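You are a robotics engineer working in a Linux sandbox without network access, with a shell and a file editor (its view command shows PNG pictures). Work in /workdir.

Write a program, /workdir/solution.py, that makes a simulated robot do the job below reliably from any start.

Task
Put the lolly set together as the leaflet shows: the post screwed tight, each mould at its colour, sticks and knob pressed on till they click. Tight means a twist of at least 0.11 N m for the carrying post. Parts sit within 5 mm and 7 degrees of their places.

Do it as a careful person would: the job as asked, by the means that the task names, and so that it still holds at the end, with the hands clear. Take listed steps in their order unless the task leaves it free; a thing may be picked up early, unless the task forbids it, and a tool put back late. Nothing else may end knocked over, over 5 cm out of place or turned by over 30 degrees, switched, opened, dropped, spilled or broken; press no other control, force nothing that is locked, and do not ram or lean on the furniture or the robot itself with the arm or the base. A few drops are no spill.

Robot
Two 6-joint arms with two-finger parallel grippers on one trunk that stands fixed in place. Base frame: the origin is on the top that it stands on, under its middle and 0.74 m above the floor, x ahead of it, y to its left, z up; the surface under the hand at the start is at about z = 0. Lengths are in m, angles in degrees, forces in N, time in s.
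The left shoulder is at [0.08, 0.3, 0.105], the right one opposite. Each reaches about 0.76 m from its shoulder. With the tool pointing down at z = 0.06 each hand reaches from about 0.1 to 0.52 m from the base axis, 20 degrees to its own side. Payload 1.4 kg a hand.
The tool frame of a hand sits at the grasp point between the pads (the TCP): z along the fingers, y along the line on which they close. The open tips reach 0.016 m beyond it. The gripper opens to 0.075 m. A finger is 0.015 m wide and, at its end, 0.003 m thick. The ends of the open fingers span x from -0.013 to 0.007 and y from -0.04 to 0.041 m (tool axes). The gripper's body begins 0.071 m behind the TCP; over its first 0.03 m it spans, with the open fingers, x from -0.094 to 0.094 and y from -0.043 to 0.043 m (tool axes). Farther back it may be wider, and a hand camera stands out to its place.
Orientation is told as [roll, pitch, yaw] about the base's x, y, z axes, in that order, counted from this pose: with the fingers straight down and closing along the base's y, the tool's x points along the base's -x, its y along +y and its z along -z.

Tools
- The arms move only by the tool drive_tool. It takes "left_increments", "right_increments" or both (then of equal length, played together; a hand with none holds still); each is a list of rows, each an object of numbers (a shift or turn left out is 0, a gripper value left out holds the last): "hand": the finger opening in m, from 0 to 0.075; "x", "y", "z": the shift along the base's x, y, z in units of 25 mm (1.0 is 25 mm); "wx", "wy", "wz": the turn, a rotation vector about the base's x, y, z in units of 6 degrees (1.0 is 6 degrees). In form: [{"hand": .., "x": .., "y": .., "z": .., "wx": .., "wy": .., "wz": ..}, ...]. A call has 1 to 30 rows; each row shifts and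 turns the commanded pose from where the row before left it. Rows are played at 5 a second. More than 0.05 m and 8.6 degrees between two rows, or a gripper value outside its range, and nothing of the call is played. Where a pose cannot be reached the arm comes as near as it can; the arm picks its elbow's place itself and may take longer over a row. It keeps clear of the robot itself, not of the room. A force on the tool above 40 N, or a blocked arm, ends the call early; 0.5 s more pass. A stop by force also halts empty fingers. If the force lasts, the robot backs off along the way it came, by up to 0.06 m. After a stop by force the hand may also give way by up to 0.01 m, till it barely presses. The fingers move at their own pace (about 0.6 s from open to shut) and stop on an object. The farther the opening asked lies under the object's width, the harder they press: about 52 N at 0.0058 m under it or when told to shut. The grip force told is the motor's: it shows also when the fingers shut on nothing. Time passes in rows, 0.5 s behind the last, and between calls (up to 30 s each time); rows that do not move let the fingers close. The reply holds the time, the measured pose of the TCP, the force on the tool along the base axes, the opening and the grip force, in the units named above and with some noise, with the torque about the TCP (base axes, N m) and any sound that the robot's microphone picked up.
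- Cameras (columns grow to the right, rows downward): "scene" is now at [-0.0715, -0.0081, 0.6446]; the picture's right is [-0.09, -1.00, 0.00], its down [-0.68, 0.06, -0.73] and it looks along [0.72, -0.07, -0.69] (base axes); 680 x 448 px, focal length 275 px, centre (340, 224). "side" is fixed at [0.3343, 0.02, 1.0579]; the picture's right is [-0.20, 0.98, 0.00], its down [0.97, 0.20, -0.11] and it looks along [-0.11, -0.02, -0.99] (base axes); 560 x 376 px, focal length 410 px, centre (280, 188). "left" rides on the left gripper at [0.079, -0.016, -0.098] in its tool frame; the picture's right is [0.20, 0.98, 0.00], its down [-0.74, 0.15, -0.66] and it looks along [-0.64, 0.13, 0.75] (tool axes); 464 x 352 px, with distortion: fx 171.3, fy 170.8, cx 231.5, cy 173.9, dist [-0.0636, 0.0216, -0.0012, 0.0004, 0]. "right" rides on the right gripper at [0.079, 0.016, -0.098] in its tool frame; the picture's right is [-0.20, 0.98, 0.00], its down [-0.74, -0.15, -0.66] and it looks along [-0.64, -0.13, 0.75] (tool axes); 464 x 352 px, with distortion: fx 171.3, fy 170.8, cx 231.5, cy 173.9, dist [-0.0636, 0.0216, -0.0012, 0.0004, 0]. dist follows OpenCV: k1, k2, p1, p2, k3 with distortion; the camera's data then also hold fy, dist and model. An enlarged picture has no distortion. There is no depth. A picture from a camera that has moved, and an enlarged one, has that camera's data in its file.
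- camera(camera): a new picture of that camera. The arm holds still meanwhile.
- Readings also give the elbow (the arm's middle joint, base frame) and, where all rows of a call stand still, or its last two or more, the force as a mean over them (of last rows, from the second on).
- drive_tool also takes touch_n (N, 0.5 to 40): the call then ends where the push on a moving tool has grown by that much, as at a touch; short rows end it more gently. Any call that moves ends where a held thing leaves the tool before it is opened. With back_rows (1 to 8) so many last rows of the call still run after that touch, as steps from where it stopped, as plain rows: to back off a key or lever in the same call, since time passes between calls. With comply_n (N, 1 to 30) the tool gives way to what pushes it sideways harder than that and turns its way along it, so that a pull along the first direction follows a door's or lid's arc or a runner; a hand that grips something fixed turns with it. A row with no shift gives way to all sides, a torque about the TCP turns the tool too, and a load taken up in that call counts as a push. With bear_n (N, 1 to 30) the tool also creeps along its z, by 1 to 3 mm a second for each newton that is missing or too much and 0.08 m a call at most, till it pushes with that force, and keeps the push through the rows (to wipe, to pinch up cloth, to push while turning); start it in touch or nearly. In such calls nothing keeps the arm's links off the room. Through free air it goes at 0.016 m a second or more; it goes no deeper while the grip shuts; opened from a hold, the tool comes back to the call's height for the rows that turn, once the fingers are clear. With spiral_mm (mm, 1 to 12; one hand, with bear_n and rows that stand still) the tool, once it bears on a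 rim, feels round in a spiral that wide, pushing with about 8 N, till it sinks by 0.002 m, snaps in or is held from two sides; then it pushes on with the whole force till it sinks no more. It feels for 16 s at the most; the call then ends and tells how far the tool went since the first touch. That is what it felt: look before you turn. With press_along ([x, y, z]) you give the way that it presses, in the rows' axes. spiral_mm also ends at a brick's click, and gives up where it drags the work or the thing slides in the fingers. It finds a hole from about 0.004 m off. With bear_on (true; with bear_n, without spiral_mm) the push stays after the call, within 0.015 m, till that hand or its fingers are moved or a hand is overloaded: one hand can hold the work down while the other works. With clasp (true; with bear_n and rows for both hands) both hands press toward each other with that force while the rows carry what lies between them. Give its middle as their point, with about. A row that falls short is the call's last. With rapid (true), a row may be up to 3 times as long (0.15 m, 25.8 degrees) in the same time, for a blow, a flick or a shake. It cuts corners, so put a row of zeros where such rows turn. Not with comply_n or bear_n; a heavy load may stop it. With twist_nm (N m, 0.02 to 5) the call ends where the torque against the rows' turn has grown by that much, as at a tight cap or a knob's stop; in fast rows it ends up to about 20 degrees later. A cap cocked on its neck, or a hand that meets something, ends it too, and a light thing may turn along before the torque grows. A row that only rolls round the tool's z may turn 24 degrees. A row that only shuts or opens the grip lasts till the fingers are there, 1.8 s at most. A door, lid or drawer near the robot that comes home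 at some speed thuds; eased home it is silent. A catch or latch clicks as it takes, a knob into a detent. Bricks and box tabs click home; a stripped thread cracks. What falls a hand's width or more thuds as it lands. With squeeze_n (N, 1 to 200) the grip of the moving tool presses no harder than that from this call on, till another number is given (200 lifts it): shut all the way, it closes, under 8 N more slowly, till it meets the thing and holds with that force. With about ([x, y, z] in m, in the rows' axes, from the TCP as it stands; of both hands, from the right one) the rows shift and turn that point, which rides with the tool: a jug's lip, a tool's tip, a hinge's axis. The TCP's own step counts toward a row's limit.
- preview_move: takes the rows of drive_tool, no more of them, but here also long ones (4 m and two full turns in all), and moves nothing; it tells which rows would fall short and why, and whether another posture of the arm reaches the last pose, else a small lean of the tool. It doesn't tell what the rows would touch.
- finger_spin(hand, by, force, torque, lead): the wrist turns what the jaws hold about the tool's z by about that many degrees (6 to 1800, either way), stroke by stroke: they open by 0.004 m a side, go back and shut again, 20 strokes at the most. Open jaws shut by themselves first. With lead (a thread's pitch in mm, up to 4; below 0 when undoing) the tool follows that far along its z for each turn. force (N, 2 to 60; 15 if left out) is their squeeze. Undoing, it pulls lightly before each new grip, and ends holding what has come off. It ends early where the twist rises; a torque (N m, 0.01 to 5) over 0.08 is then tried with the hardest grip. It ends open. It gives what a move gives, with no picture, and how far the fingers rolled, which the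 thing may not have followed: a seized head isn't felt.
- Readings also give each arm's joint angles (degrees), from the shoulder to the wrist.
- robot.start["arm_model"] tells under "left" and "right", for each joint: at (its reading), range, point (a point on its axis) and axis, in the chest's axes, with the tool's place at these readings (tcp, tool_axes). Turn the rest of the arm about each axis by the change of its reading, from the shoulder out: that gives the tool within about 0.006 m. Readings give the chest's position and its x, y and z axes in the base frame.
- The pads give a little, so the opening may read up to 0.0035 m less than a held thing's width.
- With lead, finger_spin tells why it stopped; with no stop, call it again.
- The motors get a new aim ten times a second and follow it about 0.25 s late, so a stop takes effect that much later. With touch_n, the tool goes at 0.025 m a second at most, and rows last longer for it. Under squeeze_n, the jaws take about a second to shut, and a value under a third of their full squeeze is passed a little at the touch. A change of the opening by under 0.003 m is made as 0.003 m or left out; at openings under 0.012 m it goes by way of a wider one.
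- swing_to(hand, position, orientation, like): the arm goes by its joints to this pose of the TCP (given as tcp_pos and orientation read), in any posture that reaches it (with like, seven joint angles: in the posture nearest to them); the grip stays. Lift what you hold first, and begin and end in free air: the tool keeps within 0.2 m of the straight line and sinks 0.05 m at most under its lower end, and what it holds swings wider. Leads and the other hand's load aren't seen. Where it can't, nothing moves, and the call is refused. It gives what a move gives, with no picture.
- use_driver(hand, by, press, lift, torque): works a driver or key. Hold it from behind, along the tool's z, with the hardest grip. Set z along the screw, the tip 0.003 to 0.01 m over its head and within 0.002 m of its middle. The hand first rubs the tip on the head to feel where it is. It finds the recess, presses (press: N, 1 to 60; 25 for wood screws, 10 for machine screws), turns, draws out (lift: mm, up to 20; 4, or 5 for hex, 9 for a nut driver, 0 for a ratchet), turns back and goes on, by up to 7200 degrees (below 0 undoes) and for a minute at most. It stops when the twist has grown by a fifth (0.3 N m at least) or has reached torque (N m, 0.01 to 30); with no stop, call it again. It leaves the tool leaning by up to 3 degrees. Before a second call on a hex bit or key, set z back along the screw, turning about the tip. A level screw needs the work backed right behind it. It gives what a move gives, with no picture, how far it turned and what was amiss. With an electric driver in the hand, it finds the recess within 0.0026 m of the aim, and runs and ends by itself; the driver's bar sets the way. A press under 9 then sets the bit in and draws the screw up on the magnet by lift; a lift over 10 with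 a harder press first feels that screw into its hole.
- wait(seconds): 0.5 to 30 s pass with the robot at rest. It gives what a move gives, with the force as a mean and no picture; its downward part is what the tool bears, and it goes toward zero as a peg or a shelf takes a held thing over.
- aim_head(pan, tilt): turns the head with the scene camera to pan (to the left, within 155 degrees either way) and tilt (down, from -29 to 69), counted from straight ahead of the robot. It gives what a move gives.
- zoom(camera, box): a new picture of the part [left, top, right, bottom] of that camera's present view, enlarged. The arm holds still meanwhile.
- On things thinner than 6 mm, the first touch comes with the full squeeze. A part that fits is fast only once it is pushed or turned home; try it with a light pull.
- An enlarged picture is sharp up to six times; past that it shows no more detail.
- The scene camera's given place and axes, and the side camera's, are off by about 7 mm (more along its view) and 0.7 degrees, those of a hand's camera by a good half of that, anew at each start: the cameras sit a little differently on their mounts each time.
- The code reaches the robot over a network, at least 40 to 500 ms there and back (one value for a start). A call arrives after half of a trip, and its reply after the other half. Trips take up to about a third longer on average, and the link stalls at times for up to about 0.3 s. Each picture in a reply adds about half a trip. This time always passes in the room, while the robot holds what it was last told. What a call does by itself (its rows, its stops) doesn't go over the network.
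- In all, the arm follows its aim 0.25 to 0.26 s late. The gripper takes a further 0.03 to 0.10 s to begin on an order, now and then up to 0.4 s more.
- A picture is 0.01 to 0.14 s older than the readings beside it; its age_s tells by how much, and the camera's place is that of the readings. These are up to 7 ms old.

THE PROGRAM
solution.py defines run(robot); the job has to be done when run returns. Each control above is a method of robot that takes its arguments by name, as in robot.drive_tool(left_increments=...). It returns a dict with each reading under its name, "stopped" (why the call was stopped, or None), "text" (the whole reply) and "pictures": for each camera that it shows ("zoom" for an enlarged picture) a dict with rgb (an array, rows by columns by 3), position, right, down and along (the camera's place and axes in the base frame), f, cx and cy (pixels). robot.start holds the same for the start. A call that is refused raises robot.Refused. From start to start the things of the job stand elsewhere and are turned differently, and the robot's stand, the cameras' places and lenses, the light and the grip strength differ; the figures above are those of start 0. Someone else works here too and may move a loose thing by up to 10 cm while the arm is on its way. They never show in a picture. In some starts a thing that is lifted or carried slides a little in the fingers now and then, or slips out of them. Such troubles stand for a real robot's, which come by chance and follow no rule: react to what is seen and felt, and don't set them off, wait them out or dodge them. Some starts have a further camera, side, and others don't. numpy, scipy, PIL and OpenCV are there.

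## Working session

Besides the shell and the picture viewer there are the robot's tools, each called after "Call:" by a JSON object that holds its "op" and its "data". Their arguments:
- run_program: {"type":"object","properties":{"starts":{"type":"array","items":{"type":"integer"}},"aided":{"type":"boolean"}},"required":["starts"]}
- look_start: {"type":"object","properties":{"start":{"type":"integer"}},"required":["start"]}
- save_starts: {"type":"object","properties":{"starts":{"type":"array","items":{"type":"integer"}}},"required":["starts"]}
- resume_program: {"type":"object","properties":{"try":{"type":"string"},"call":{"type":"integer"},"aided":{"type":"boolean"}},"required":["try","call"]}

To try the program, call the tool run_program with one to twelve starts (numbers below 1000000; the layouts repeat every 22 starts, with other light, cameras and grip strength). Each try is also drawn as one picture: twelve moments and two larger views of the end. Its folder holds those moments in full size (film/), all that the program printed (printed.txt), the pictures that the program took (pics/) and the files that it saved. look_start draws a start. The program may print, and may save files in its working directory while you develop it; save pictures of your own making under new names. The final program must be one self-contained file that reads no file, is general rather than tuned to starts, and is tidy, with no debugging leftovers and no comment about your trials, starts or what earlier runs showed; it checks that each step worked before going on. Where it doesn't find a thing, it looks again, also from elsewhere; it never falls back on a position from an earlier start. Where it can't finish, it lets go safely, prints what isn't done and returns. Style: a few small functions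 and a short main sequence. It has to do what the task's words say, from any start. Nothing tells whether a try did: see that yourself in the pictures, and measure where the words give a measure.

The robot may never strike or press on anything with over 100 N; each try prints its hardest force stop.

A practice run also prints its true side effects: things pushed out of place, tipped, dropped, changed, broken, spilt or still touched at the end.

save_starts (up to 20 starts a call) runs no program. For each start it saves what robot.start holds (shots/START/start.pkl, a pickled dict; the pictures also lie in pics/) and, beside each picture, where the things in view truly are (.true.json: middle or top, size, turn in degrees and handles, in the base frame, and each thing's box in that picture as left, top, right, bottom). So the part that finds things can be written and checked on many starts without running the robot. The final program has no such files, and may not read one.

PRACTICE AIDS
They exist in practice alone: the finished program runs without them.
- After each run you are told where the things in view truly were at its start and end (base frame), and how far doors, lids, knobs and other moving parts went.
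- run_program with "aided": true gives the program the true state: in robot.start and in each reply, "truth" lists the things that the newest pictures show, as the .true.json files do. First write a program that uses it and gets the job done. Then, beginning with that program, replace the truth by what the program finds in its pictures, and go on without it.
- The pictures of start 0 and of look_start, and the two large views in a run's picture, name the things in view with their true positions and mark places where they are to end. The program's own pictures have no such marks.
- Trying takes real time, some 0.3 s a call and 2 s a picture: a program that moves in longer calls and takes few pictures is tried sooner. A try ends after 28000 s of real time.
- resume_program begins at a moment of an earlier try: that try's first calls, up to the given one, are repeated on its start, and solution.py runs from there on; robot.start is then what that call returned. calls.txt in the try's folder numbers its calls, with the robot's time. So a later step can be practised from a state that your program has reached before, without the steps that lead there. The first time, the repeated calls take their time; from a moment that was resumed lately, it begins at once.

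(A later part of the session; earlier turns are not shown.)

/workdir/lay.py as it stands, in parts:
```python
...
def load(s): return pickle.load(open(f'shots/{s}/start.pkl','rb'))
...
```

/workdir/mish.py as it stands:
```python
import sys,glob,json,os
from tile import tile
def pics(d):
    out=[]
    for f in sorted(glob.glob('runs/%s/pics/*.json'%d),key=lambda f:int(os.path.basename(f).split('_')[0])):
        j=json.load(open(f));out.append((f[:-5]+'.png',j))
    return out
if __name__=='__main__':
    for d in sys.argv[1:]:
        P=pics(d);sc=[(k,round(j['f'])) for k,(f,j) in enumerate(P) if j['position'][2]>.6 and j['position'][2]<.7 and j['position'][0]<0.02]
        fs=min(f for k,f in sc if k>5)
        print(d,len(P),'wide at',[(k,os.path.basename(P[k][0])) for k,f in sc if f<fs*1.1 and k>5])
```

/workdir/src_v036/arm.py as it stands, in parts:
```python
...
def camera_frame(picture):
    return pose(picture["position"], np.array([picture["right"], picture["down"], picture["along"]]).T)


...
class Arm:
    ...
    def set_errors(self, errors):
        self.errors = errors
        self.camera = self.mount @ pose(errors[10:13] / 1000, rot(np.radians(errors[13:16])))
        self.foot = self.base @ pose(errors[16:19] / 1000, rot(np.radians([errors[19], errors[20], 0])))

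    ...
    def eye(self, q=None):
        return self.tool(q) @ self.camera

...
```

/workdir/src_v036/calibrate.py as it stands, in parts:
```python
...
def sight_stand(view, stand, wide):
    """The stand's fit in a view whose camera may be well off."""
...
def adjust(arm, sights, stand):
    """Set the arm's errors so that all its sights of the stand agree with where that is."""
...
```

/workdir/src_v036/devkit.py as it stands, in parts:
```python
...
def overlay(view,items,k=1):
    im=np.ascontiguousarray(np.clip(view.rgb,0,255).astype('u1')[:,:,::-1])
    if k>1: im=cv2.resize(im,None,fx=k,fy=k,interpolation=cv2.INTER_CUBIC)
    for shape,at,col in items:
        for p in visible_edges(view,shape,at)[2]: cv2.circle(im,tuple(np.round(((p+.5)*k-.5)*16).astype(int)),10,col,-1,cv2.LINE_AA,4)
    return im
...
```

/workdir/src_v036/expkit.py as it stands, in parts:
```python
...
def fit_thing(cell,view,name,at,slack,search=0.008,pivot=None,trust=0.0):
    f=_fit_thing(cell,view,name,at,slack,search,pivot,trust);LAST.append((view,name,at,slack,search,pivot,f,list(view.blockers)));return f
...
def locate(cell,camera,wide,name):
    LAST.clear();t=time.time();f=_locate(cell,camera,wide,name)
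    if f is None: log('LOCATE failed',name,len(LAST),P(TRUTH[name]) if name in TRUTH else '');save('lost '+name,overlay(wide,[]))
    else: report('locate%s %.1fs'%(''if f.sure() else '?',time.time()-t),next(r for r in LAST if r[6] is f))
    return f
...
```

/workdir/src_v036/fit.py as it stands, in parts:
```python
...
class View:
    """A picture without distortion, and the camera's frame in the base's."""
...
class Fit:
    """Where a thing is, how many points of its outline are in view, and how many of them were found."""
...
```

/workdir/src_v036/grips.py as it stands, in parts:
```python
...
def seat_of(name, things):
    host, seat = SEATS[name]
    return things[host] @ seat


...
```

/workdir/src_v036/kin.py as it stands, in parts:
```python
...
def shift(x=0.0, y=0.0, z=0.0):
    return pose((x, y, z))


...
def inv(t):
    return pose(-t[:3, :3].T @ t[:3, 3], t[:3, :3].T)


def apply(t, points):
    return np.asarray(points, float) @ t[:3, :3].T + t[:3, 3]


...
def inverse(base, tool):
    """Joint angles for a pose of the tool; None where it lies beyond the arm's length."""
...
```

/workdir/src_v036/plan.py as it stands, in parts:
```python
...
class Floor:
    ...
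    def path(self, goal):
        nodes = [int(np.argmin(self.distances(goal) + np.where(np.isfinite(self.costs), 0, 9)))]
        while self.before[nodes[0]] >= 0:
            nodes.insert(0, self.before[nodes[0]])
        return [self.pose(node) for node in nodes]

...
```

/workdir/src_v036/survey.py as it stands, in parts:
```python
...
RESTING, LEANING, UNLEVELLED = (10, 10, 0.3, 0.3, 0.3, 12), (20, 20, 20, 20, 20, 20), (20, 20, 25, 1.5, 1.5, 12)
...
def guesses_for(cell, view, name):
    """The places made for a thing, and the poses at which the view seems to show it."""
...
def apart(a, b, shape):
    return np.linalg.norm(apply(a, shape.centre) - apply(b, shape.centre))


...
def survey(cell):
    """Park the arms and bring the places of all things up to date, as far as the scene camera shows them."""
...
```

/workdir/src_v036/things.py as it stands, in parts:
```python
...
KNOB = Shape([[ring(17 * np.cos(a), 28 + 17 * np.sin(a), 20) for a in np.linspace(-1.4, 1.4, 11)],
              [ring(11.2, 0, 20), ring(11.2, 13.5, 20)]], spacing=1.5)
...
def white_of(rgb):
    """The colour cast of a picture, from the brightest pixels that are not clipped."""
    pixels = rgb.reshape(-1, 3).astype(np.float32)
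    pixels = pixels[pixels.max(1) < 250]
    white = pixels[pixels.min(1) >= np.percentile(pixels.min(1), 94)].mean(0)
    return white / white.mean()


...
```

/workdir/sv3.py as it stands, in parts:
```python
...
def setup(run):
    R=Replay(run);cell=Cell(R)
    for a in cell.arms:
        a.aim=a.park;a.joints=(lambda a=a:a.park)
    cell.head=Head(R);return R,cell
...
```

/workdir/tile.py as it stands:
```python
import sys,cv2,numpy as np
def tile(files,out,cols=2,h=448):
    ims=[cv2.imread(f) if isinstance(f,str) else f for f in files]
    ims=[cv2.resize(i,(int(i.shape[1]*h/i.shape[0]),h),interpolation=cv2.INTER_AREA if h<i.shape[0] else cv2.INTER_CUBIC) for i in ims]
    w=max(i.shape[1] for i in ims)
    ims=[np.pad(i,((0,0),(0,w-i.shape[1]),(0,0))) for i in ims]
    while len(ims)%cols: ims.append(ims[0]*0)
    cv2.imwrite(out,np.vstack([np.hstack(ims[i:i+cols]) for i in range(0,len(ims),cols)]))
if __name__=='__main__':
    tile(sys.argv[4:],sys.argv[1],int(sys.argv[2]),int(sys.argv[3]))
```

View /tmp/m1.png

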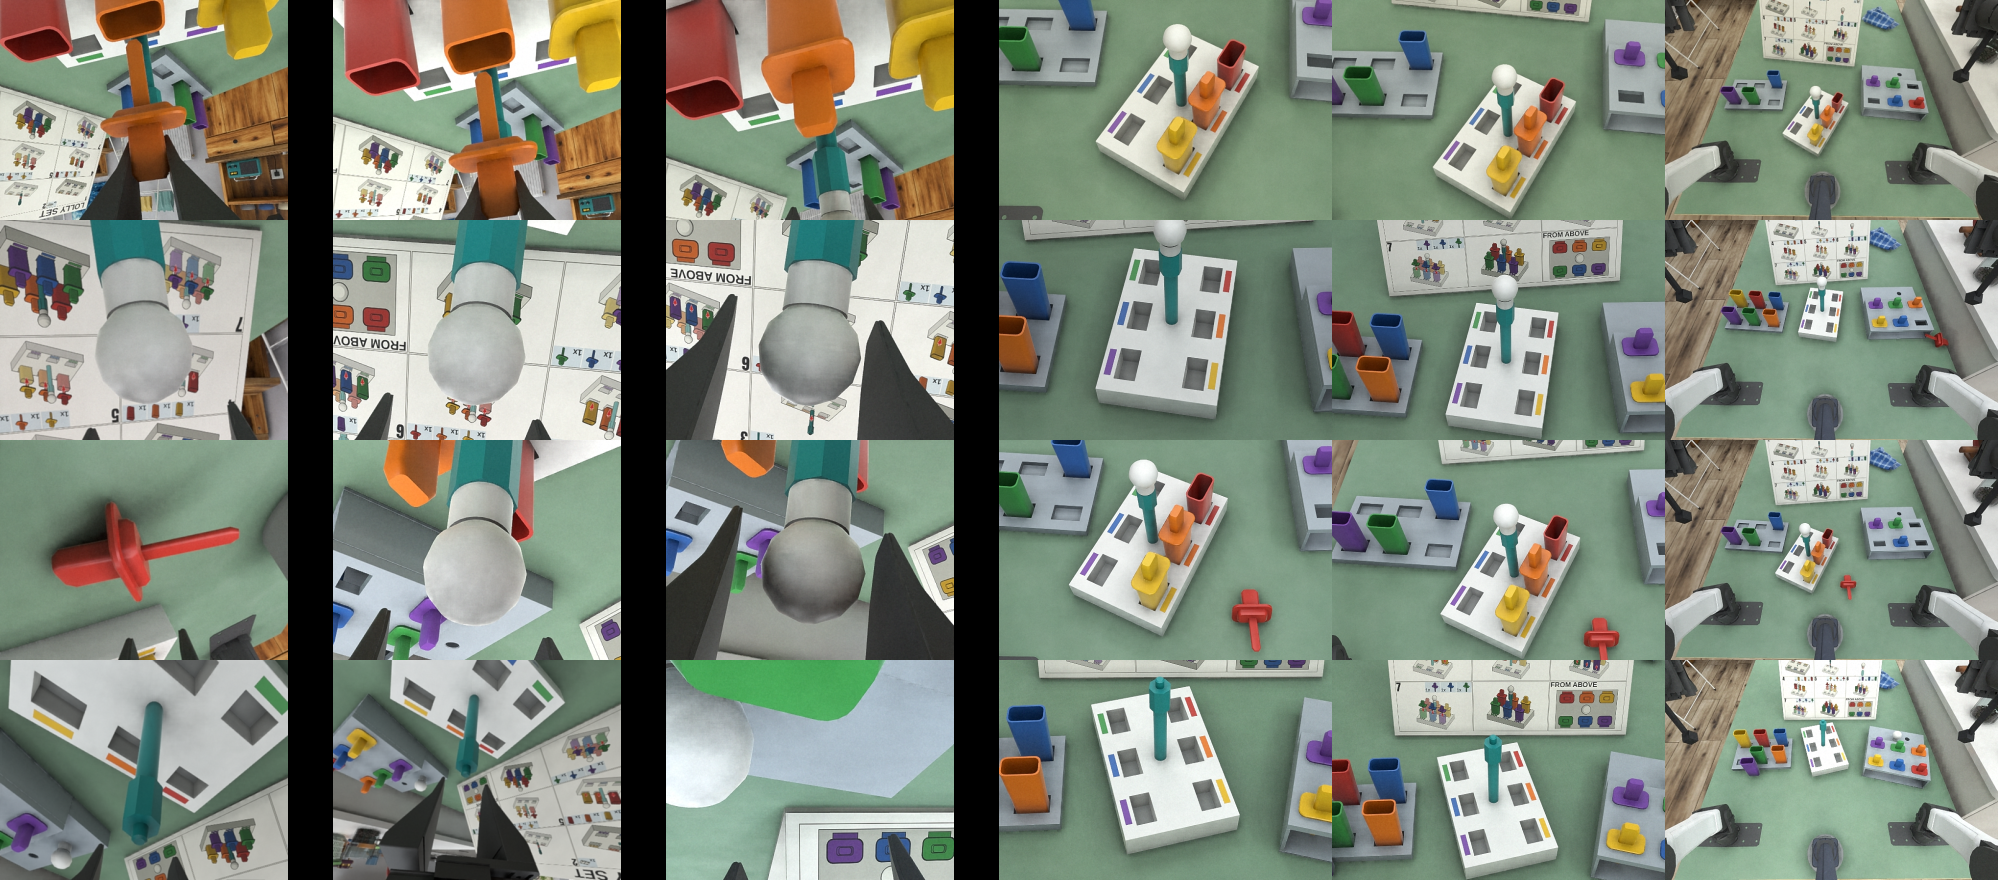

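View /tmp/m2.png

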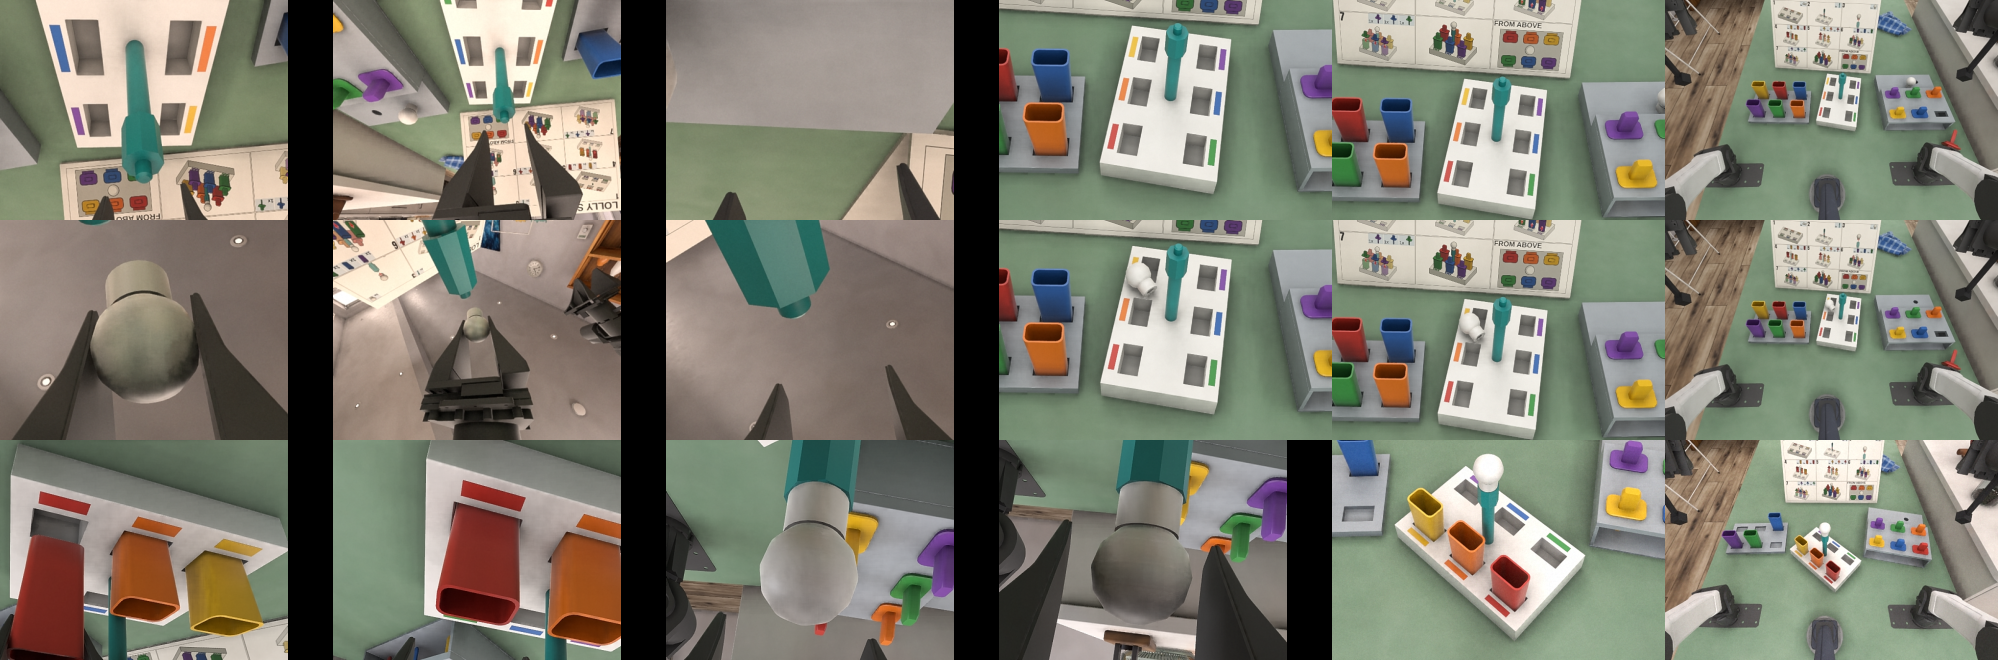

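```bash
cd /workdir && python - <<'E'
from mish import *
import cv2
P=pics('036_start291');Q=pics('036_start290')
for k in range(72,112): print(k,os.path.basename(P[k][0]),P[k][1]['position'],P[k][1]['along'],round(P[k][1]['f']))
def crop(f,b): im=cv2.imread(f);return im[b[1]:b[3],b[0]:b[2]]
print(cv2.imread(Q[9][0]).shape)
tile([Q[9][0],Q[66][0],P[9][0],P[74][0]],'/tmp/m1.png',2,520)
tile([P[k][0] for k in range(75,111)],'/tmp/m2.png',6,220)
E
```

```text
72 345_zoom.png [-0.0832, -0.0002, 0.628] [0.5738, -0.0008, -0.819] 1151
73 346_zoom.png [-0.0832, -0.0002, 0.628] [0.5738, -0.0008, -0.819] 961
74 347_zoom.png [-0.0832, -0.0002, 0.628] [0.5738, -0.0008, -0.819] 394
75 348_zoom.png [-0.0832, -0.0002, 0.628] [0.5738, -0.0008, -0.819] 2009
76 349_zoom.png [-0.0832, -0.0002, 0.628] [0.5738, -0.0008, -0.819] 2026
77 350_zoom.png [-0.0832, -0.0002, 0.628] [0.5738, -0.0008, -0.819] 2012
78 353_zoom.png [0.224, -0.0273, 0.2503] [0.7351, 0.6036, -0.3086] 164
79 354_zoom.png [0.224, -0.0272, 0.2503] [0.7352, 0.6036, -0.3084] 403
80 355_zoom.png [0.2241, -0.0272, 0.2503] [0.7352, 0.6036, -0.3084] 1014
81 356_zoom.png [0.2241, -0.0272, 0.2503] [0.7352, 0.6036, -0.3083] 956
82 361_zoom.png [0.3231, -0.2339, 0.2404] [0.3232, 0.9395, -0.1136] 198
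83 362_zoom.png [0.3232, -0.2339, 0.2404] [0.3231, 0.9395, -0.1135] 841
84 363_zoom.png [0.3232, -0.2336, 0.2403] [0.3225, 0.9397, -0.1136] 164
85 366_zoom.png [0.3476, -0.2667, 0.2477] [0.4505, 0.8798, -0.1518] 252
86 367_zoom.png [0.3476, -0.2667, 0.2477] [0.4505, 0.8798, -0.1518] 950
87 368_zoom.png [0.3476, -0.2667, 0.2477] [0.4505, 0.8798, -0.1518] 890
88 369_zoom.png [0.3476, -0.2667, 0.2477] [0.4505, 0.8798, -0.1518] 164
89 373_zoom.png [0.158, -0.2528, 0.2833] [0.8073, -0.3398, -0.4825] 164
90 374_zoom.png [0.158, -0.2528, 0.2832] [0.8073, -0.3398, -0.4826] 1010
91 378_zoom.png [0.285, -0.3639, 0.1814] [0.7374, 0.2728, -0.6179] 745
92 381_zoom.png [0.288, -0.3629, 0.1435] [0.7446, 0.2838, -0.6043] 643
93 388_zoom.png [0.292, -0.363, 0.182] [0.7303, 0.2927, -0.6173] 648
94 389_zoom.png [-0.0832, -0.0002, 0.628] [0.5738, -0.0008, -0.819] 1151
95 396_zoom.png [0.2542, -0.0836, 0.1276] [0.5409, 0.202, 0.8165] 672
96 397_zoom.png [0.2542, -0.0836, 0.1276] [0.5409, 0.202, 0.8165] 164
97 414_zoom.png [0.2545, -0.0849, 0.1257] [0.515, 0.2079, 0.8315] 482
98 418_zoom.png [-0.0832, -0.0002, 0.628] [0.5738, -0.0008, -0.819] 1151
99 419_zoom.png [-0.0832, -0.0002, 0.628] [0.5738, -0.0008, -0.819] 961
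100 420_zoom.png [-0.0832, -0.0002, 0.628] [0.5738, -0.0008, -0.819] 394
101 421_zoom.png [-0.0832, -0.0002, 0.628] [0.5738, -0.0008, -0.819] 2026
102 422_zoom.png [-0.0832, -0.0002, 0.628] [0.5738, -0.0008, -0.819] 2009
103 425_zoom.png [0.1934, -0.2022, 0.2481] [0.8598, 0.3723, -0.3496] 175
104 426_zoom.png [0.1934, -0.2022, 0.2481] [0.8599, 0.3723, -0.3494] 965
105 427_zoom.png [0.1934, -0.2022, 0.2482] [0.8599, 0.3723, -0.3494] 1008
106 428_zoom.png [0.1934, -0.2022, 0.2482] [0.8599, 0.3723, -0.3494] 942
107 432_zoom.png [0.264, 0.0174, 0.3613] [0.7743, -0.2051, -0.5988] 164
108 433_zoom.png [0.264, 0.0174, 0.3614] [0.7744, -0.205, -0.5987] 964
109 434_zoom.png [0.264, 0.0174, 0.3614] [0.7744, -0.205, -0.5986] 1004
110 435_zoom.png [0.264, 0.0175, 0.3614] [0.7744, -0.205, -0.5986] 1011
111 439_zoom.png [0.3834, -0.2857, 0.2398] [0.0056, 0.9648, -0.2629] 204
(448, 680, 3)
```

View /tmp/m1.png

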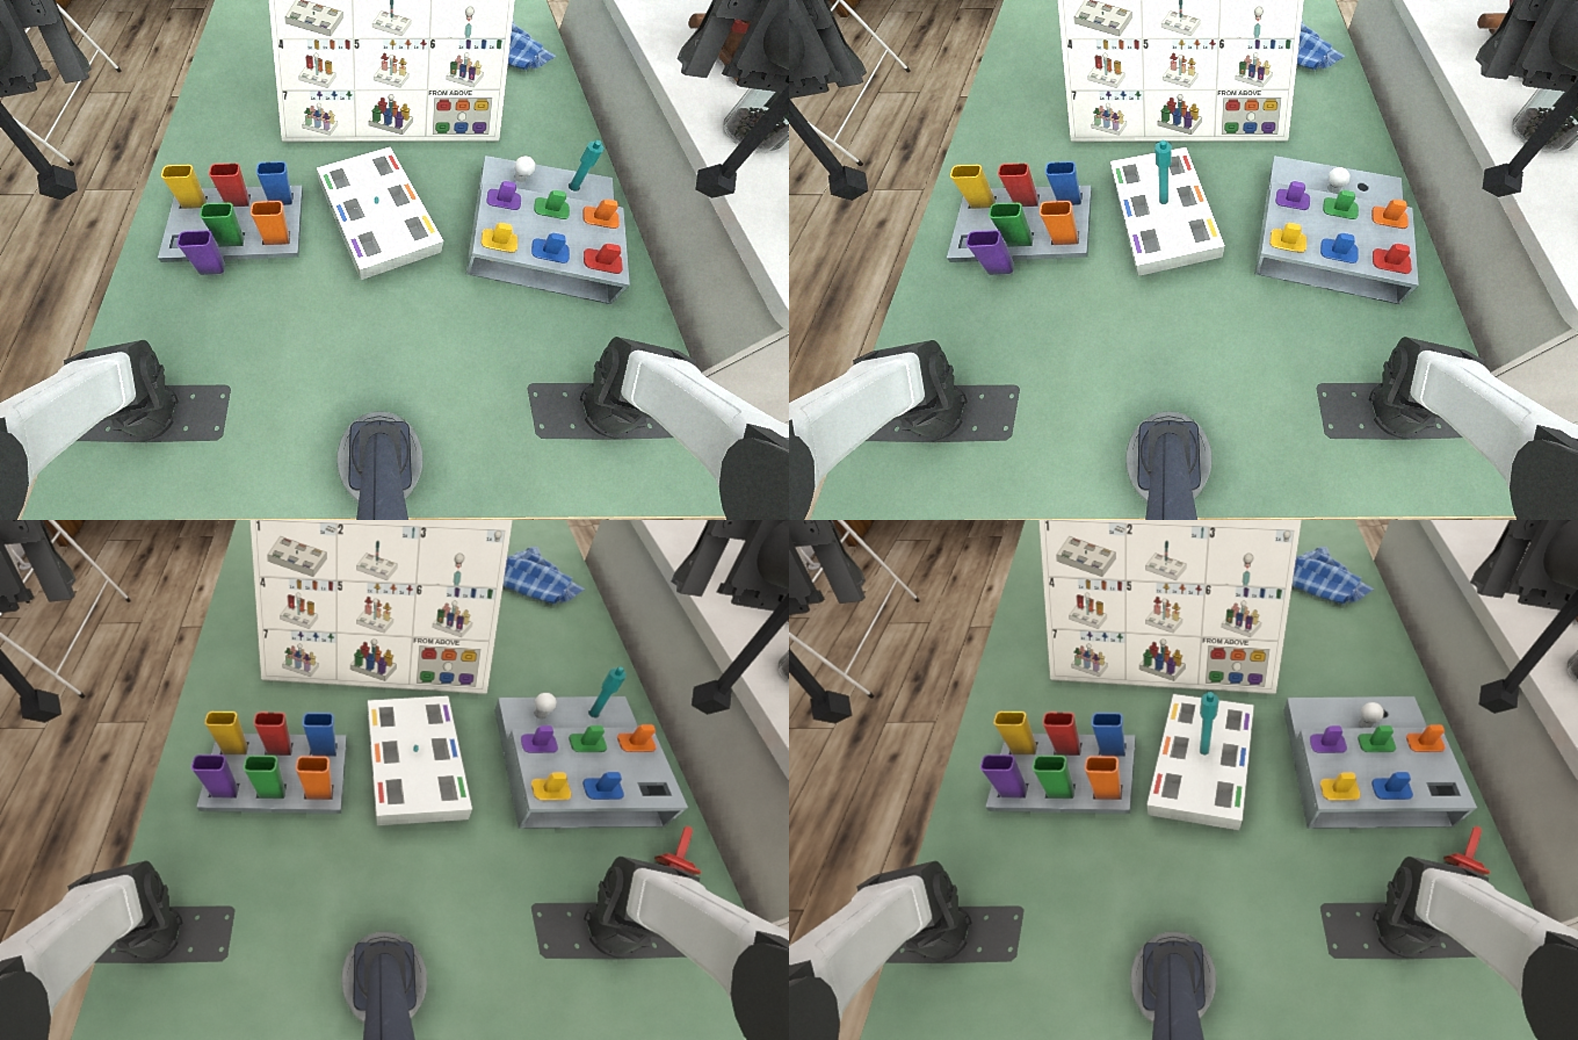

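View /tmp/m2.png

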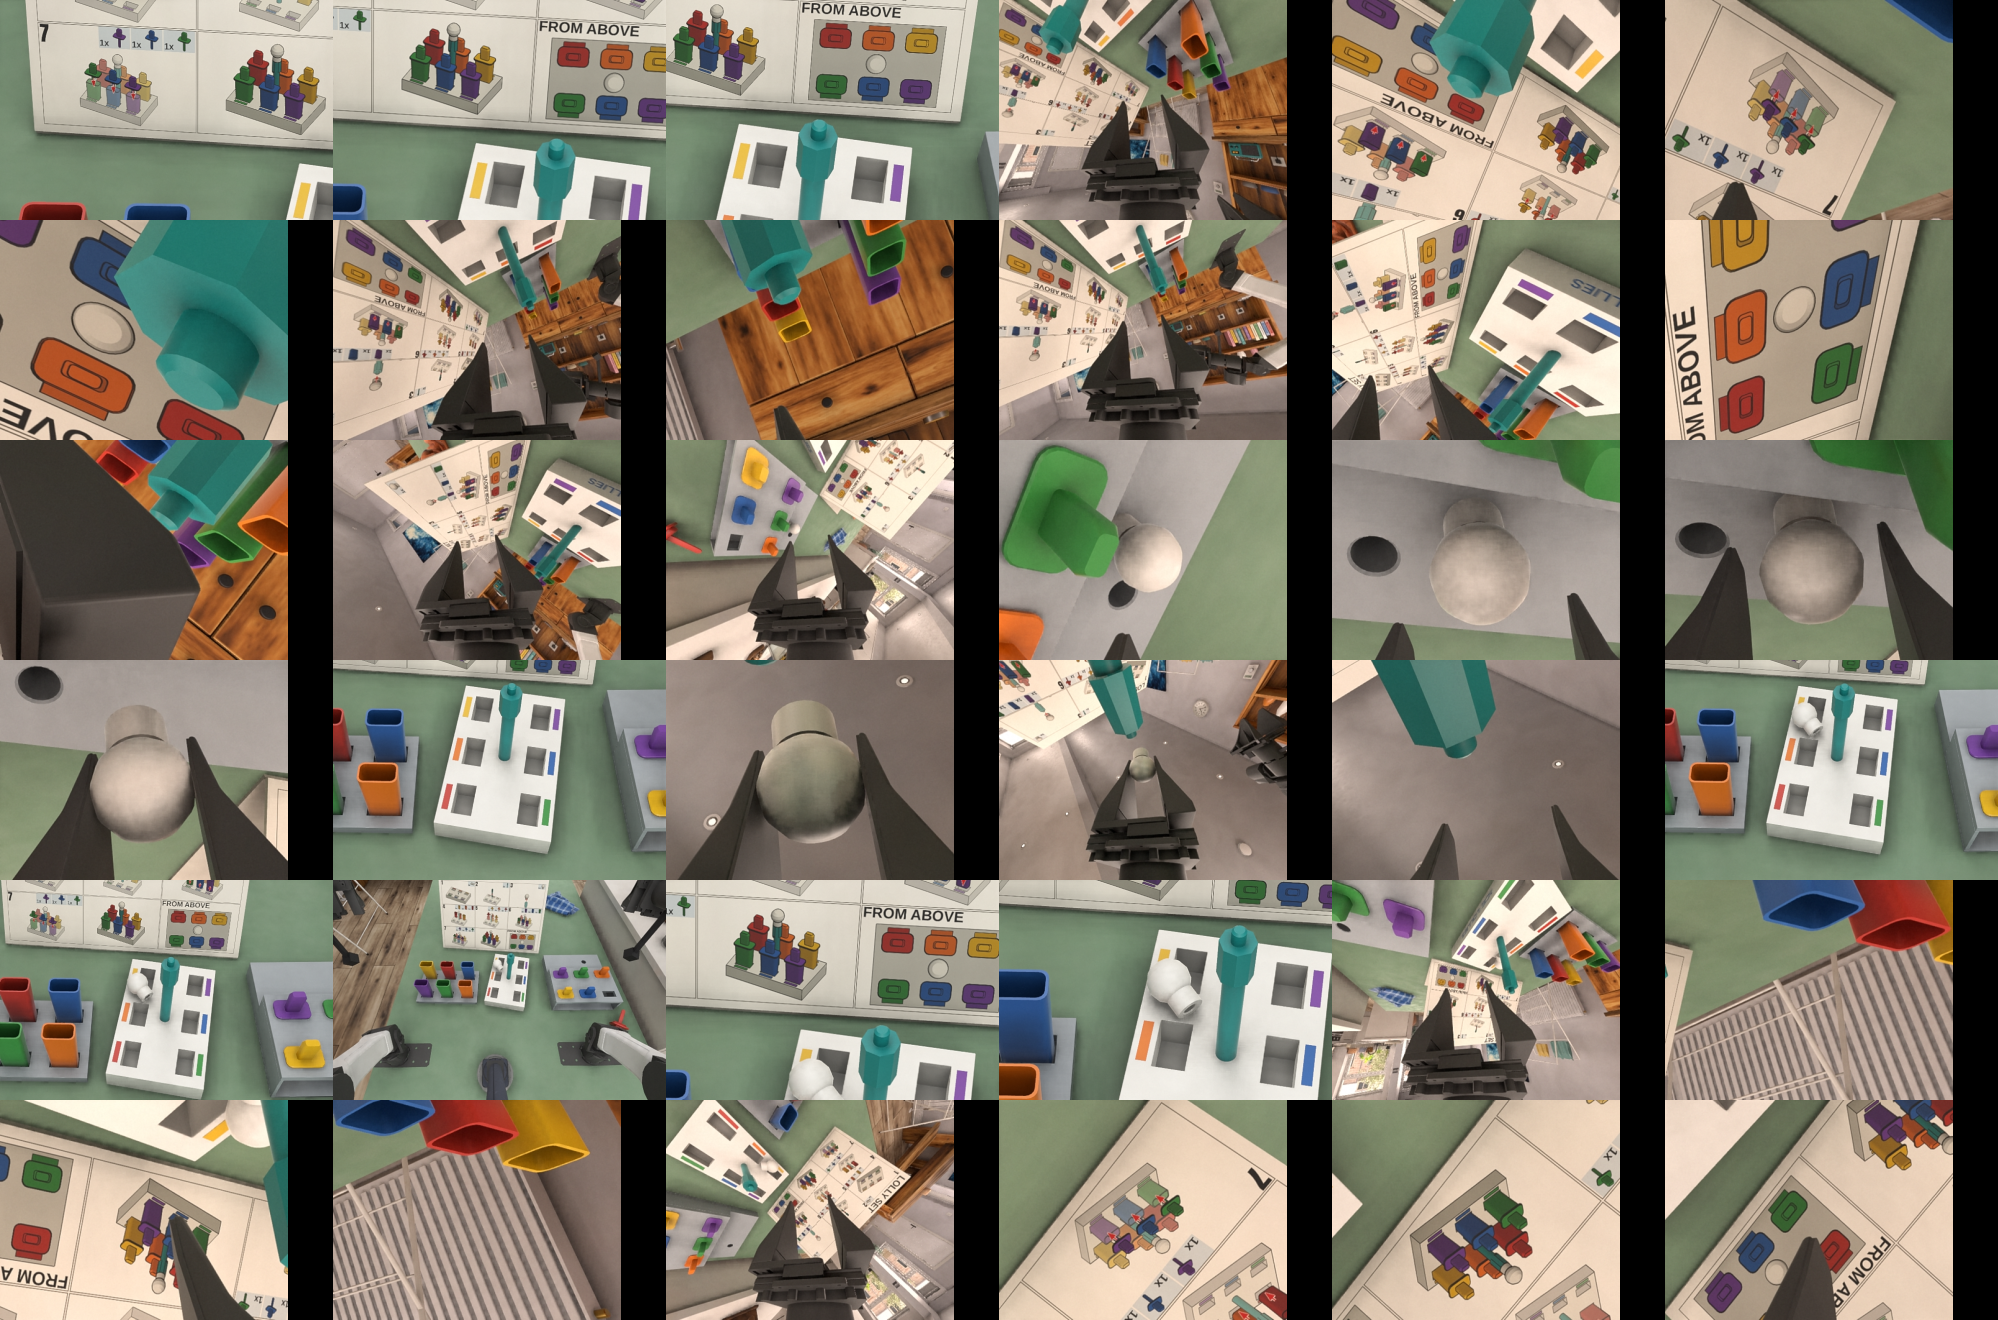

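```bash
cd /workdir; cat replay.py sv3.py dev.py; cat src/things.py
```

```text
"""Offline survey on the scene zooms that a run recorded at its start."""
from dev import *
import numpy as np,cv2,time,sys,json,glob,os,pickle,re
from lay import truth,load
def recorded(run):
    fs=sorted(glob.glob(f'runs/{run}/pics/*_*.json'),key=lambda f:int(os.path.basename(f).split('_')[0]));lens=None;Z=[]
    for f in fs:
        if f.endswith('true.json'): continue
        n=int(os.path.basename(f).split('_')[0]);j=json.load(open(f))
        if n==0: continue
        j['rgb']=cv2.imread(f[:-5]+'.png')[:,:,::-1]
        if f.endswith('_scene.json'): lens=j;continue
        if lens is None or np.abs(np.array(j['position'])-lens['position']).max()>1e-3: break
        Z.append(j)
    return lens,Z
class Replay:
    Refused=KeyError
    def __init__(s,run):
        s.lens,s.Z=recorded(run);s.st=int(run.split('start')[1]);s.start=load(s.st%22);s.n=0
        s.Z.sort(key=lambda z:z['f'])
    def aim_head(s,**k): pass
    def camera(s,camera): return {'pictures':{'scene':s.lens}}
    def zoom(s,camera,box):
        s.n+=1;L=s.lens;k=680/(box[2]-box[0]);f=L['f']*k;cx=(L['cx']-box[0])*k;cy=(L['cy']-box[1])*k
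        out=None
        for z in [L]+s.Z:
            if out is not None and z['f']>f*1.6 and f<1.5*L['f']: continue
            a=f/z['f'];M=np.array([[a,0,cx-.5-a*(z['cx']-.5)],[0,a,cy-.5-a*(z['cy']-.5)]])
            src=z['rgb'].astype('f4')
            if a<.8: src=cv2.GaussianBlur(src,(0,0),.35/a)
            im=cv2.warpAffine(src,M,(680,448),flags=cv2.INTER_CUBIC,borderMode=cv2.BORDER_REPLICATE)
            m=cv2.warpAffine(np.ones(src.shape[:2],'f4'),M,(680,448))>.999
            if out is None: out=im;continue
            if m.sum()<200: continue
            if m.mean()>.93: out=np.where(m[...,None],im,out*im[m].mean()/out[m].mean());continue
            m=cv2.GaussianBlur(cv2.erode(m.astype('f4'),np.ones((9,9))),(0,0),2)[...,None]
            im*=(out*m).sum()/max((im*m).sum(),1);out=out*(1-m)+im*m
        return {'pictures':{'zoom':dict(L,rgb=np.clip(out,0,255).astype('u1'),f=f,cx=cx,cy=cy)}}
def run_truth(run):
    return None
RUNS=sorted(os.path.basename(r) for r in glob.glob('runs/02[05]_start*'))
from replay import *
g=lib('kin','fit','things','arm','room','grips','cell','survey','calibrate','plan','skills','main');globals().update(g)
src=open('src/devkit.py').read();exec(src[src.index('def true_name'):src.index('def note_truth')])
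def P(t): return '(%.0f %.0f %.0f y%.0f t%.0f)'%(*t[:3,3]*1000,yaw_of(t),tilt_of(t))
def setup(run):
    R=Replay(run);cell=Cell(R)
    for a in cell.arms:
        a.aim=a.park;a.joints=(lambda a=a:a.park)
    cell.head=Head(R);return R,cell
def truth_of(st):
    T={}
    for k in (st%22,st%22+22):
        try: T.update({true_name(n):true_pose(t) for n,t in truth(k).items() if true_name(n) in SHAPES})
        except FileNotFoundError: pass
    return T
def overlay(view,items):
    im=np.ascontiguousarray(np.clip(view.rgb,0,255).astype('u1')[:,:,::-1])
    for shape,at,col in items:
        for p in visible_edges(view,shape,at)[2]: cv2.circle(im,tuple(np.round(p*16).astype(int)),14,col,-1,cv2.LINE_AA,4)
    return im
def check(run):
    R,cell=setup(run);t=time.time();survey(cell);T=truth_of(R.st);c=lambda n,at:apply(at,SHAPES[n].centre)
    off={n:(c(n,cell.things[n])-c(n,T[n]))*1000 for n in T if n in cell.things};med=np.median(list(off.values()),0)
    bad=['%s %s %s'%(n,(off[n]-med).round().astype(int),P(cell.things[n])) for n in off if np.abs(off[n]-med).max()>(6.5 if n!='low rack' else 8) or abs(abs(tilt_of(cell.things[n])-90)-abs(tilt_of(T[n])-90))>25]
    print(run,'%.0fs'%(time.time()-t),R.n,'off',med.round(),'MISSING',[n for n in RACKS+ORDER if n not in cell.things],'BAD',bad,'DOUBT',{n:f and round(f.share,2) for n,f in cell.doubts.items()},flush=True)
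    w=cell.head.look(TABLE,0);w.blockers=[]
    cv2.imwrite(f'/tmp/sv_{run}.jpg',overlay(w,[(SHAPES[n],at,(0,0,255)) for n,at in cell.things.items() if n!='counter']))
    pickle.dump((cell.things,cell.head.fix),open(f'/tmp/sv_{run}.pkl','wb'))
if __name__=='__main__':
    for r in (sys.argv[1:] or RUNS): check(r)
import sys,pickle,glob,json
from tile import tile
def lib(*names):
    g={}
    for n in names: exec(compile(open(f'/workdir/src/{n}.py').read(),f'/workdir/src/{n}.py','exec'),g)
    return g
def draw(g,view,items,k=2):
    import cv2,numpy as np
    im=cv2.resize(np.clip(view.rgb,0,255).astype('u1')[:,:,::-1],None,fx=k,fy=k,interpolation=cv2.INTER_CUBIC)
    for shape,at,col in items:
        for p in g['visible_edges'](view,shape,at)[2]: cv2.circle(im,tuple(np.round(((p+.5)*k-.5)*16).astype(int)),16,col,-1,cv2.LINE_AA,4)
    return im

# ---------------------------------------------------------------- the things of the job (mm) and the robot's body

COLUMN, ROW, DECK, POCKET_FLOOR = 72, 40, 34, 6
POCKETS = {"red": (-COLUMN, ROW), "orange": (0, ROW), "yellow": (COLUMN, ROW),
           "green": (-COLUMN, -ROW), "blue": (0, -ROW), "purple": (COLUMN, -ROW)}
STAND = Shape([[box((-110, 110), (-70, 70), (0, DECK))]],
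              [oblong(220, 140, DECK)] + [oblong(43, 24.7, DECK, at=p)[::-1] for p in POCKETS.values()]
              + [oblong(36, 8, DECK + 0.2, at=(x, y * 61 / ROW))[::-1] for x, y in POCKETS.values()],
              spacing=4, silhouette=False)
MOULD = Shape([[oblong(39.5, 19.2, 0, 4.6), oblong(46.5, 26.9, 88, 7.2)]], [oblong(42.4, 22.7, 88, 6)[::-1]], spacing=2)
STICK = Shape([[oblong(23.6, 11.9, 1, 2.6), oblong(23.6, 11.9, 33.7, 2.6), oblong(17.2, 8.8, 39, 2.5)],
               [oblong(53, 34, 0, 9), oblong(53, 34, 3, 9)],
               [oblong(41, 21.5, 1, 6), oblong(41, 21.5, -4, 6), oblong(37, 18, -6.5, 5)],
               [oblong(11, 3.2, 0, 1), oblong(11, 3.2, -51.8, 1), oblong(6.2, 3.2, -56, 1)]], spacing=1.5)
POST = Shape([[ring(7.8, 0), ring(7.8, 95)], [ring(12.75, 94.4, 8), ring(12.75, 124.6, 8)],
              [ring(4.8, 124), ring(4.8, 134.4), ring(3.4, 135.8)]], spacing=2)
KNOB = Shape([[ring(17 * np.cos(a), 28 + 17 * np.sin(a), 20) for a in np.linspace(-1.4, 1.4, 11)],
              [ring(11.2, 0, 20), ring(11.2, 13.5, 20)]], spacing=1.5)
MOULD_SLOTS = [(x, y, 5) for x in (-74, 0, 74) for y in (-40, 40)]
STICK_SLOTS = [(x, y, 64) for x in (-74, 0, 74) for y in (-85, -5)]
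LOW_RACK = Shape([[box((-110, 110), (-70, 70), (0, 14))]],
                 [oblong(220, 140, 14)] + [oblong(44.5, 25.5, 14, at=p)[::-1] for p in MOULD_SLOTS],
                 spacing=4, silhouette=False)
TALL_RACK = Shape([[box((-110, 110), (-115, 25), (0, 64))], [box((-110, 110), (24, 115), (0, 34))]],
                  [oblong(220, 140, 64, at=(0, -45)), oblong(220, 90, 34, at=(0, 70))]
                  + [oblong(42, 22.5, 64, at=p)[::-1] for p in STICK_SLOTS], spacing=4, silhouette=False)
COUNTER = Shape([[box((50, 620), (-70, -12), (0, 170))], [box((50, 620), (-70, -50), (170, 450))]],
                spacing=6, silhouette=False)

# Hue, half the width of its band, and least saturation.
HUES = {"red": (1, 13, 0.4), "orange": (25, 11, 0.5), "yellow": (45, 12, 0.5), "green": (127, 30, 0.38),
        "teal": (182, 20, 0.4), "blue": (217, 16, 0.42), "purple": (270, 28, 0.3)}


def likeness(rgb, colour):
    """How much each pixel of a white-balanced picture looks like the colour, from 0 to 1."""
    hue, saturation, value = cv2.split(cv2.cvtColor(rgb, cv2.COLOR_RGB2HSV))
    if colour == "white":
        low = rgb.min(2)
        return np.clip(low / np.percentile(low, 98), 0, 1) ** 2
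    middle, width, least = HUES[colour]
    return (np.clip(2.5 - 2 * np.abs(wrap(hue - middle)) / width, 0, 1)
            * np.clip(0.5 + (saturation - least) / 0.2, 0, 1) * np.clip((value - 12) / 15, 0, 1))


def white_of(rgb):
    """The colour cast of a picture, from the brightest pixels that are not clipped."""
    pixels = rgb.reshape(-1, 3).astype(np.float32)
    pixels = pixels[pixels.max(1) < 250]
    white = pixels[pixels.min(1) >= np.percentile(pixels.min(1), 94)].mean(0)
    return white / white.mean()


SHAPES = {"stand": STAND, "post": POST, "knob": KNOB, "low rack": LOW_RACK, "tall rack": TALL_RACK, "counter": COUNTER}
COLOURS = {"stand": "white", "post": "teal", "knob": None, "low rack": None, "tall rack": None, "counter": None}
for _colour in POCKETS:
    SHAPES[_colour + " mould"], SHAPES[_colour + " stick"] = MOULD, STICK
    COLOURS[_colour + " mould"] = COLOURS[_colour + " stick"] = _colour
```

```bash
cd /workdir && cat > kn1.py <<'E'
"""Rebuild the cell's state offline from a run's recorded pictures."""
from sv3 import *
from mish import pics
def picture(P_,k):
    f,j=P_[k];return dict(j,rgb=cv2.imread(f)[:,:,::-1])
def rebuild(run):
    R,cell=setup(run);P_=pics(run)
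    for a in cell.arms:
        j=[j for f,j in P_ if f.endswith('000_%s.png'%a.side)][0];a.lens=dict(a.lens,**j)
    survey(cell);stand=cell.things['stand'];k=next(k for k in range(6,99) if P_[k][1]['position'][0]>0.0 or P_[k][1]['position'][2]<.6)
    for arm in cell.arms:
        sights=[]
        while not (P_[k][1]['position'][0]<0 and P_[k][1]['position'][2]>.6):
            p=picture(P_,k);q=inverse(arm.base,camera_frame(p)@inv(arm.mount));k+=1
            if not sights: arm.white=white_of(p['rgb'])
            view=View(p,arm.eye(q),arm.white);found=sight_stand(view,stand,len(sights)<2)
            if found.share>.6 and found.count>150: sights.append((q,inv(view.frame)@found.at));adjust(arm,sights,stand)
        k+=1;print(arm.side,len(sights),arm.errors.round(1))
    return R,cell,P_
def hand_view(arm,P_,k):
    p=picture(P_,k);q=inverse(arm.base,camera_frame(p)@inv(arm.mount));arm.joints=lambda:q;return View(p,arm.eye(q),arm.white)
def head_view(cell,P_,k):
    p=picture(P_,k);return View(p,cell.head.fix@camera_frame(p),cell.head.white)
def state(run):
    f='/tmp/state_%s.pkl'%run
    if not os.path.exists(f):
        R,cell,P_=rebuild(run);pickle.dump((cell.things,cell.head.fix,[(a.errors,a.white) for a in cell.arms]),open(f,'wb'))
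    R,cell=setup(run);cell.things,cell.head.fix,E=pickle.load(open(f,'rb'));cell.head.levelled=True;cell.doubts={}
    for a,(e,w) in zip(cell.arms,E): a.set_errors(e);a.white=w
    return R,cell,pics(run)
if __name__=='__main__':
    for r in sys.argv[1:]:
        R,cell,P_=state(r);print({n:P(at) for n,at in cell.things.items()})
E
(python kn1.py 036_start291 > /tmp/a.txt 2>&1 &  python kn1.py 036_start290 > /tmp/b.txt 2>&1; wait); cat /tmp/a.txt /tmp/b.txt
```

```text
left 12 [  0.3   0.4  -0.5  -2.9   0.8   0.5   0.1   0.    0.3  -1.    1.7   0.5
   7.7   0.   -0.2  -0.2 -14.4  -6.5   0.    0.1  -0.8]
right 12 [ -0.5   0.2   0.2   1.   -2.7   3.    0.    0.    0.3  -1.1   0.6  -5.
  -3.3  -0.3  -0.3  -0.2   6.9 -13.8  -2.3  -0.3  -0.8]
{'stand': '(326 -63 0 y4 t0)', 'counter': '(0 -500 0 y0 t0)', 'low rack': '(304 162 -0 y-91 t0)', 'tall rack': '(322 -322 -0 y-90 t0)', 'yellow mould': '(347 235 5 y-92 t0)', 'orange mould': '(263 89 5 y-91 t0)', 'red mould': '(345 161 5 y-92 t0)', 'yellow stick': '(236 -249 64 y-88 t0)', 'orange stick': '(318 -397 64 y-88 t0)', 'purple mould': '(266 237 5 y-92 t0)', 'blue mould': '(343 87 5 y-91 t0)', 'green mould': '(265 163 5 y-91 t0)', 'purple stick': '(317 -249 64 y-89 t0)', 'blue stick': '(237 -323 64 y-89 t0)', 'green stick': '(317 -323 64 y-88 t0)', 'post': '(400 -367 4 y-95 t0)', 'knob': '(399 -277 34 y-1 t0)'}
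left 12 [ 0.5  0.5  0.2  2.3  0.5 -2.6  0.   0.   0.3 -1.   2.9  2.5  0.6  0.2
  0.  -0.1 10.9  0.2 -2.1  0.4 -1.1]
right 12 [-0.5  0.2 -0.3 -1.3 -2.6  1.1  0.   0.   0.4 -1.1  2.6  1.9 -5.5 -0.
 -0.1 -0.1 -3.4 -4.5 -1.  -0.1 -0.7]
{'stand': '(382 3 0 y-159 t0)', 'counter': '(0 -442 0 y0 t0)', 'low rack': '(361 241 -0 y93 t0)', 'tall rack': '(351 -272 -0 y-104 t0)', 'yellow mould': '(399 317 5 y92 t0)', 'orange mould': '(325 165 5 y93 t0)', 'red mould': '(402 243 5 y92 t0)', 'yellow stick': '(286 -180 64 y-103 t0)', 'orange stick': '(329 -344 64 y-103 t0)', 'red stick': '(251 -325 64 y-103 t0)', 'blue mould': '(405 169 5 y93 t0)', 'green mould': '(322 239 5 y92 t0)', 'purple stick': '(364 -200 64 y-103 t0)', 'blue stick': '(269 -252 64 y-103 t0)', 'green stick': '(346 -272 64 y-103 t0)', 'post': '(416 -335 4 y-103 t0)', 'knob': '(437 -247 34 y-104 t0)', 'purple mould': '(275 263 -0 y93 t0)'}
```

```bash
cd /workdir && cat > kn2.py <<'E'
from kn1 import *
R,cell,P_=state('036_start291');arm=cell.arms[1]
cell.things['post']=seat_of('post',cell.things);cell.seated=['post'];del cell.things['knob']
class Cam:
    def __init__(s,v): s.v=v
    def look(s,*a): return s.v
wide=hand_view(arm,P_,89);close=hand_view(arm,P_,90)
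f=locate(cell,Cam(close),wide,'knob');print(P(f.at),f.share,f.count,apply(f.at,(0,0,.028)))
places,G=guesses_for(cell,wide,'knob');print(len(G))
F=[fit_thing(cell,wide,'knob',at,RESTING,.008) for at in G]
F=[x for x in F if apart(x.at,f.at,KNOB)<.05];F.sort(key=Fit.merit,reverse=True)
ims=[]
for x in F:
    y=fit_thing(cell,close,'knob',x.at,RESTING,.005);print(P(x.at),'%.2f %d'%(x.share,x.count),'->',P(y.at),'%.2f %d'%(y.share,y.count))
up=shift(.385,-.335,.034)
for k in (90,91,92):
    v=hand_view(arm,P_,k);a=fit_thing(cell,v,'knob',up,(9,9,.3,.3,.3,1),.02,trust=.3);b=fit_thing(cell,v,'knob',f.at,(5,5,1.5,1.5,1.5,6),.012,trust=.3);up=a.at
    print(k,'up',P(a.at),'%.2f %d'%(a.share,a.count),'found',P(b.at),'%.2f %d'%(b.share,b.count))
    ims.append(overlay(v,[(KNOB,a.at,(0,255,0)),(KNOB,b.at,(0,0,255))]))
tile(ims,'/tmp/m1.png',3,450)
E
python kn2.py
```

```text
(354 -345 54 y116 t78) 0.8306722409655352 69.65328445998578 [ 0.37899015 -0.33352664  0.05983299]
78
(366 -325 45 y62 t78) 0.85 75 -> (364 -326 45 y65 t78) 0.50 41
(366 -350 45 y118 t78) 0.80 69 -> (364 -349 45 y117 t78) 0.53 44
(409 -360 45 y-142 t78) 0.77 78 -> (409 -360 45 y-142 t78) 0.33 33
(375 -313 45 y31 t78) 0.68 75 -> (373 -315 45 y34 t78) 0.43 43
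(393 -365 45 y-175 t78) 0.68 74 -> (393 -363 45 y-170 t78) 0.51 56
(419 -339 45 y-91 t78) 0.67 63 -> (414 -339 45 y-95 t78) 0.43 37
(415 -353 45 y-122 t78) 0.67 62 -> (414 -352 45 y-122 t78) 0.41 37
(409 -317 45 y-34 t78) 0.63 68 -> (407 -317 45 y-43 t78) 0.42 44
(368 -344 45 y96 t78) 0.61 53 -> (362 -343 45 y102 t78) 0.55 44
(414 -326 45 y-58 t78) 0.57 62 -> (412 -324 45 y-60 t78) 0.51 52
(389 -334 34 y0 t0) 0.44 44 -> (379 -333 34 y-4 t0) 0.45 38
(400 -317 45 y-3 t78) 0.41 41 -> (395 -312 45 y-6 t78) 0.27 27
(381 -358 45 y150 t78) 0.42 38 -> (377 -361 45 y155 t78) 0.50 43
90 up (377 -333 34 y-0 t0) 0.78 65 found (354 -345 54 y116 t78) 0.83 69
91 up (380 -331 34 y-0 t0) 0.25 24 found (354 -345 55 y117 t78) 0.72 66
92 up (378 -332 34 y-0 t0) 0.93 82 found (354 -344 55 y118 t78) 0.75 65
```

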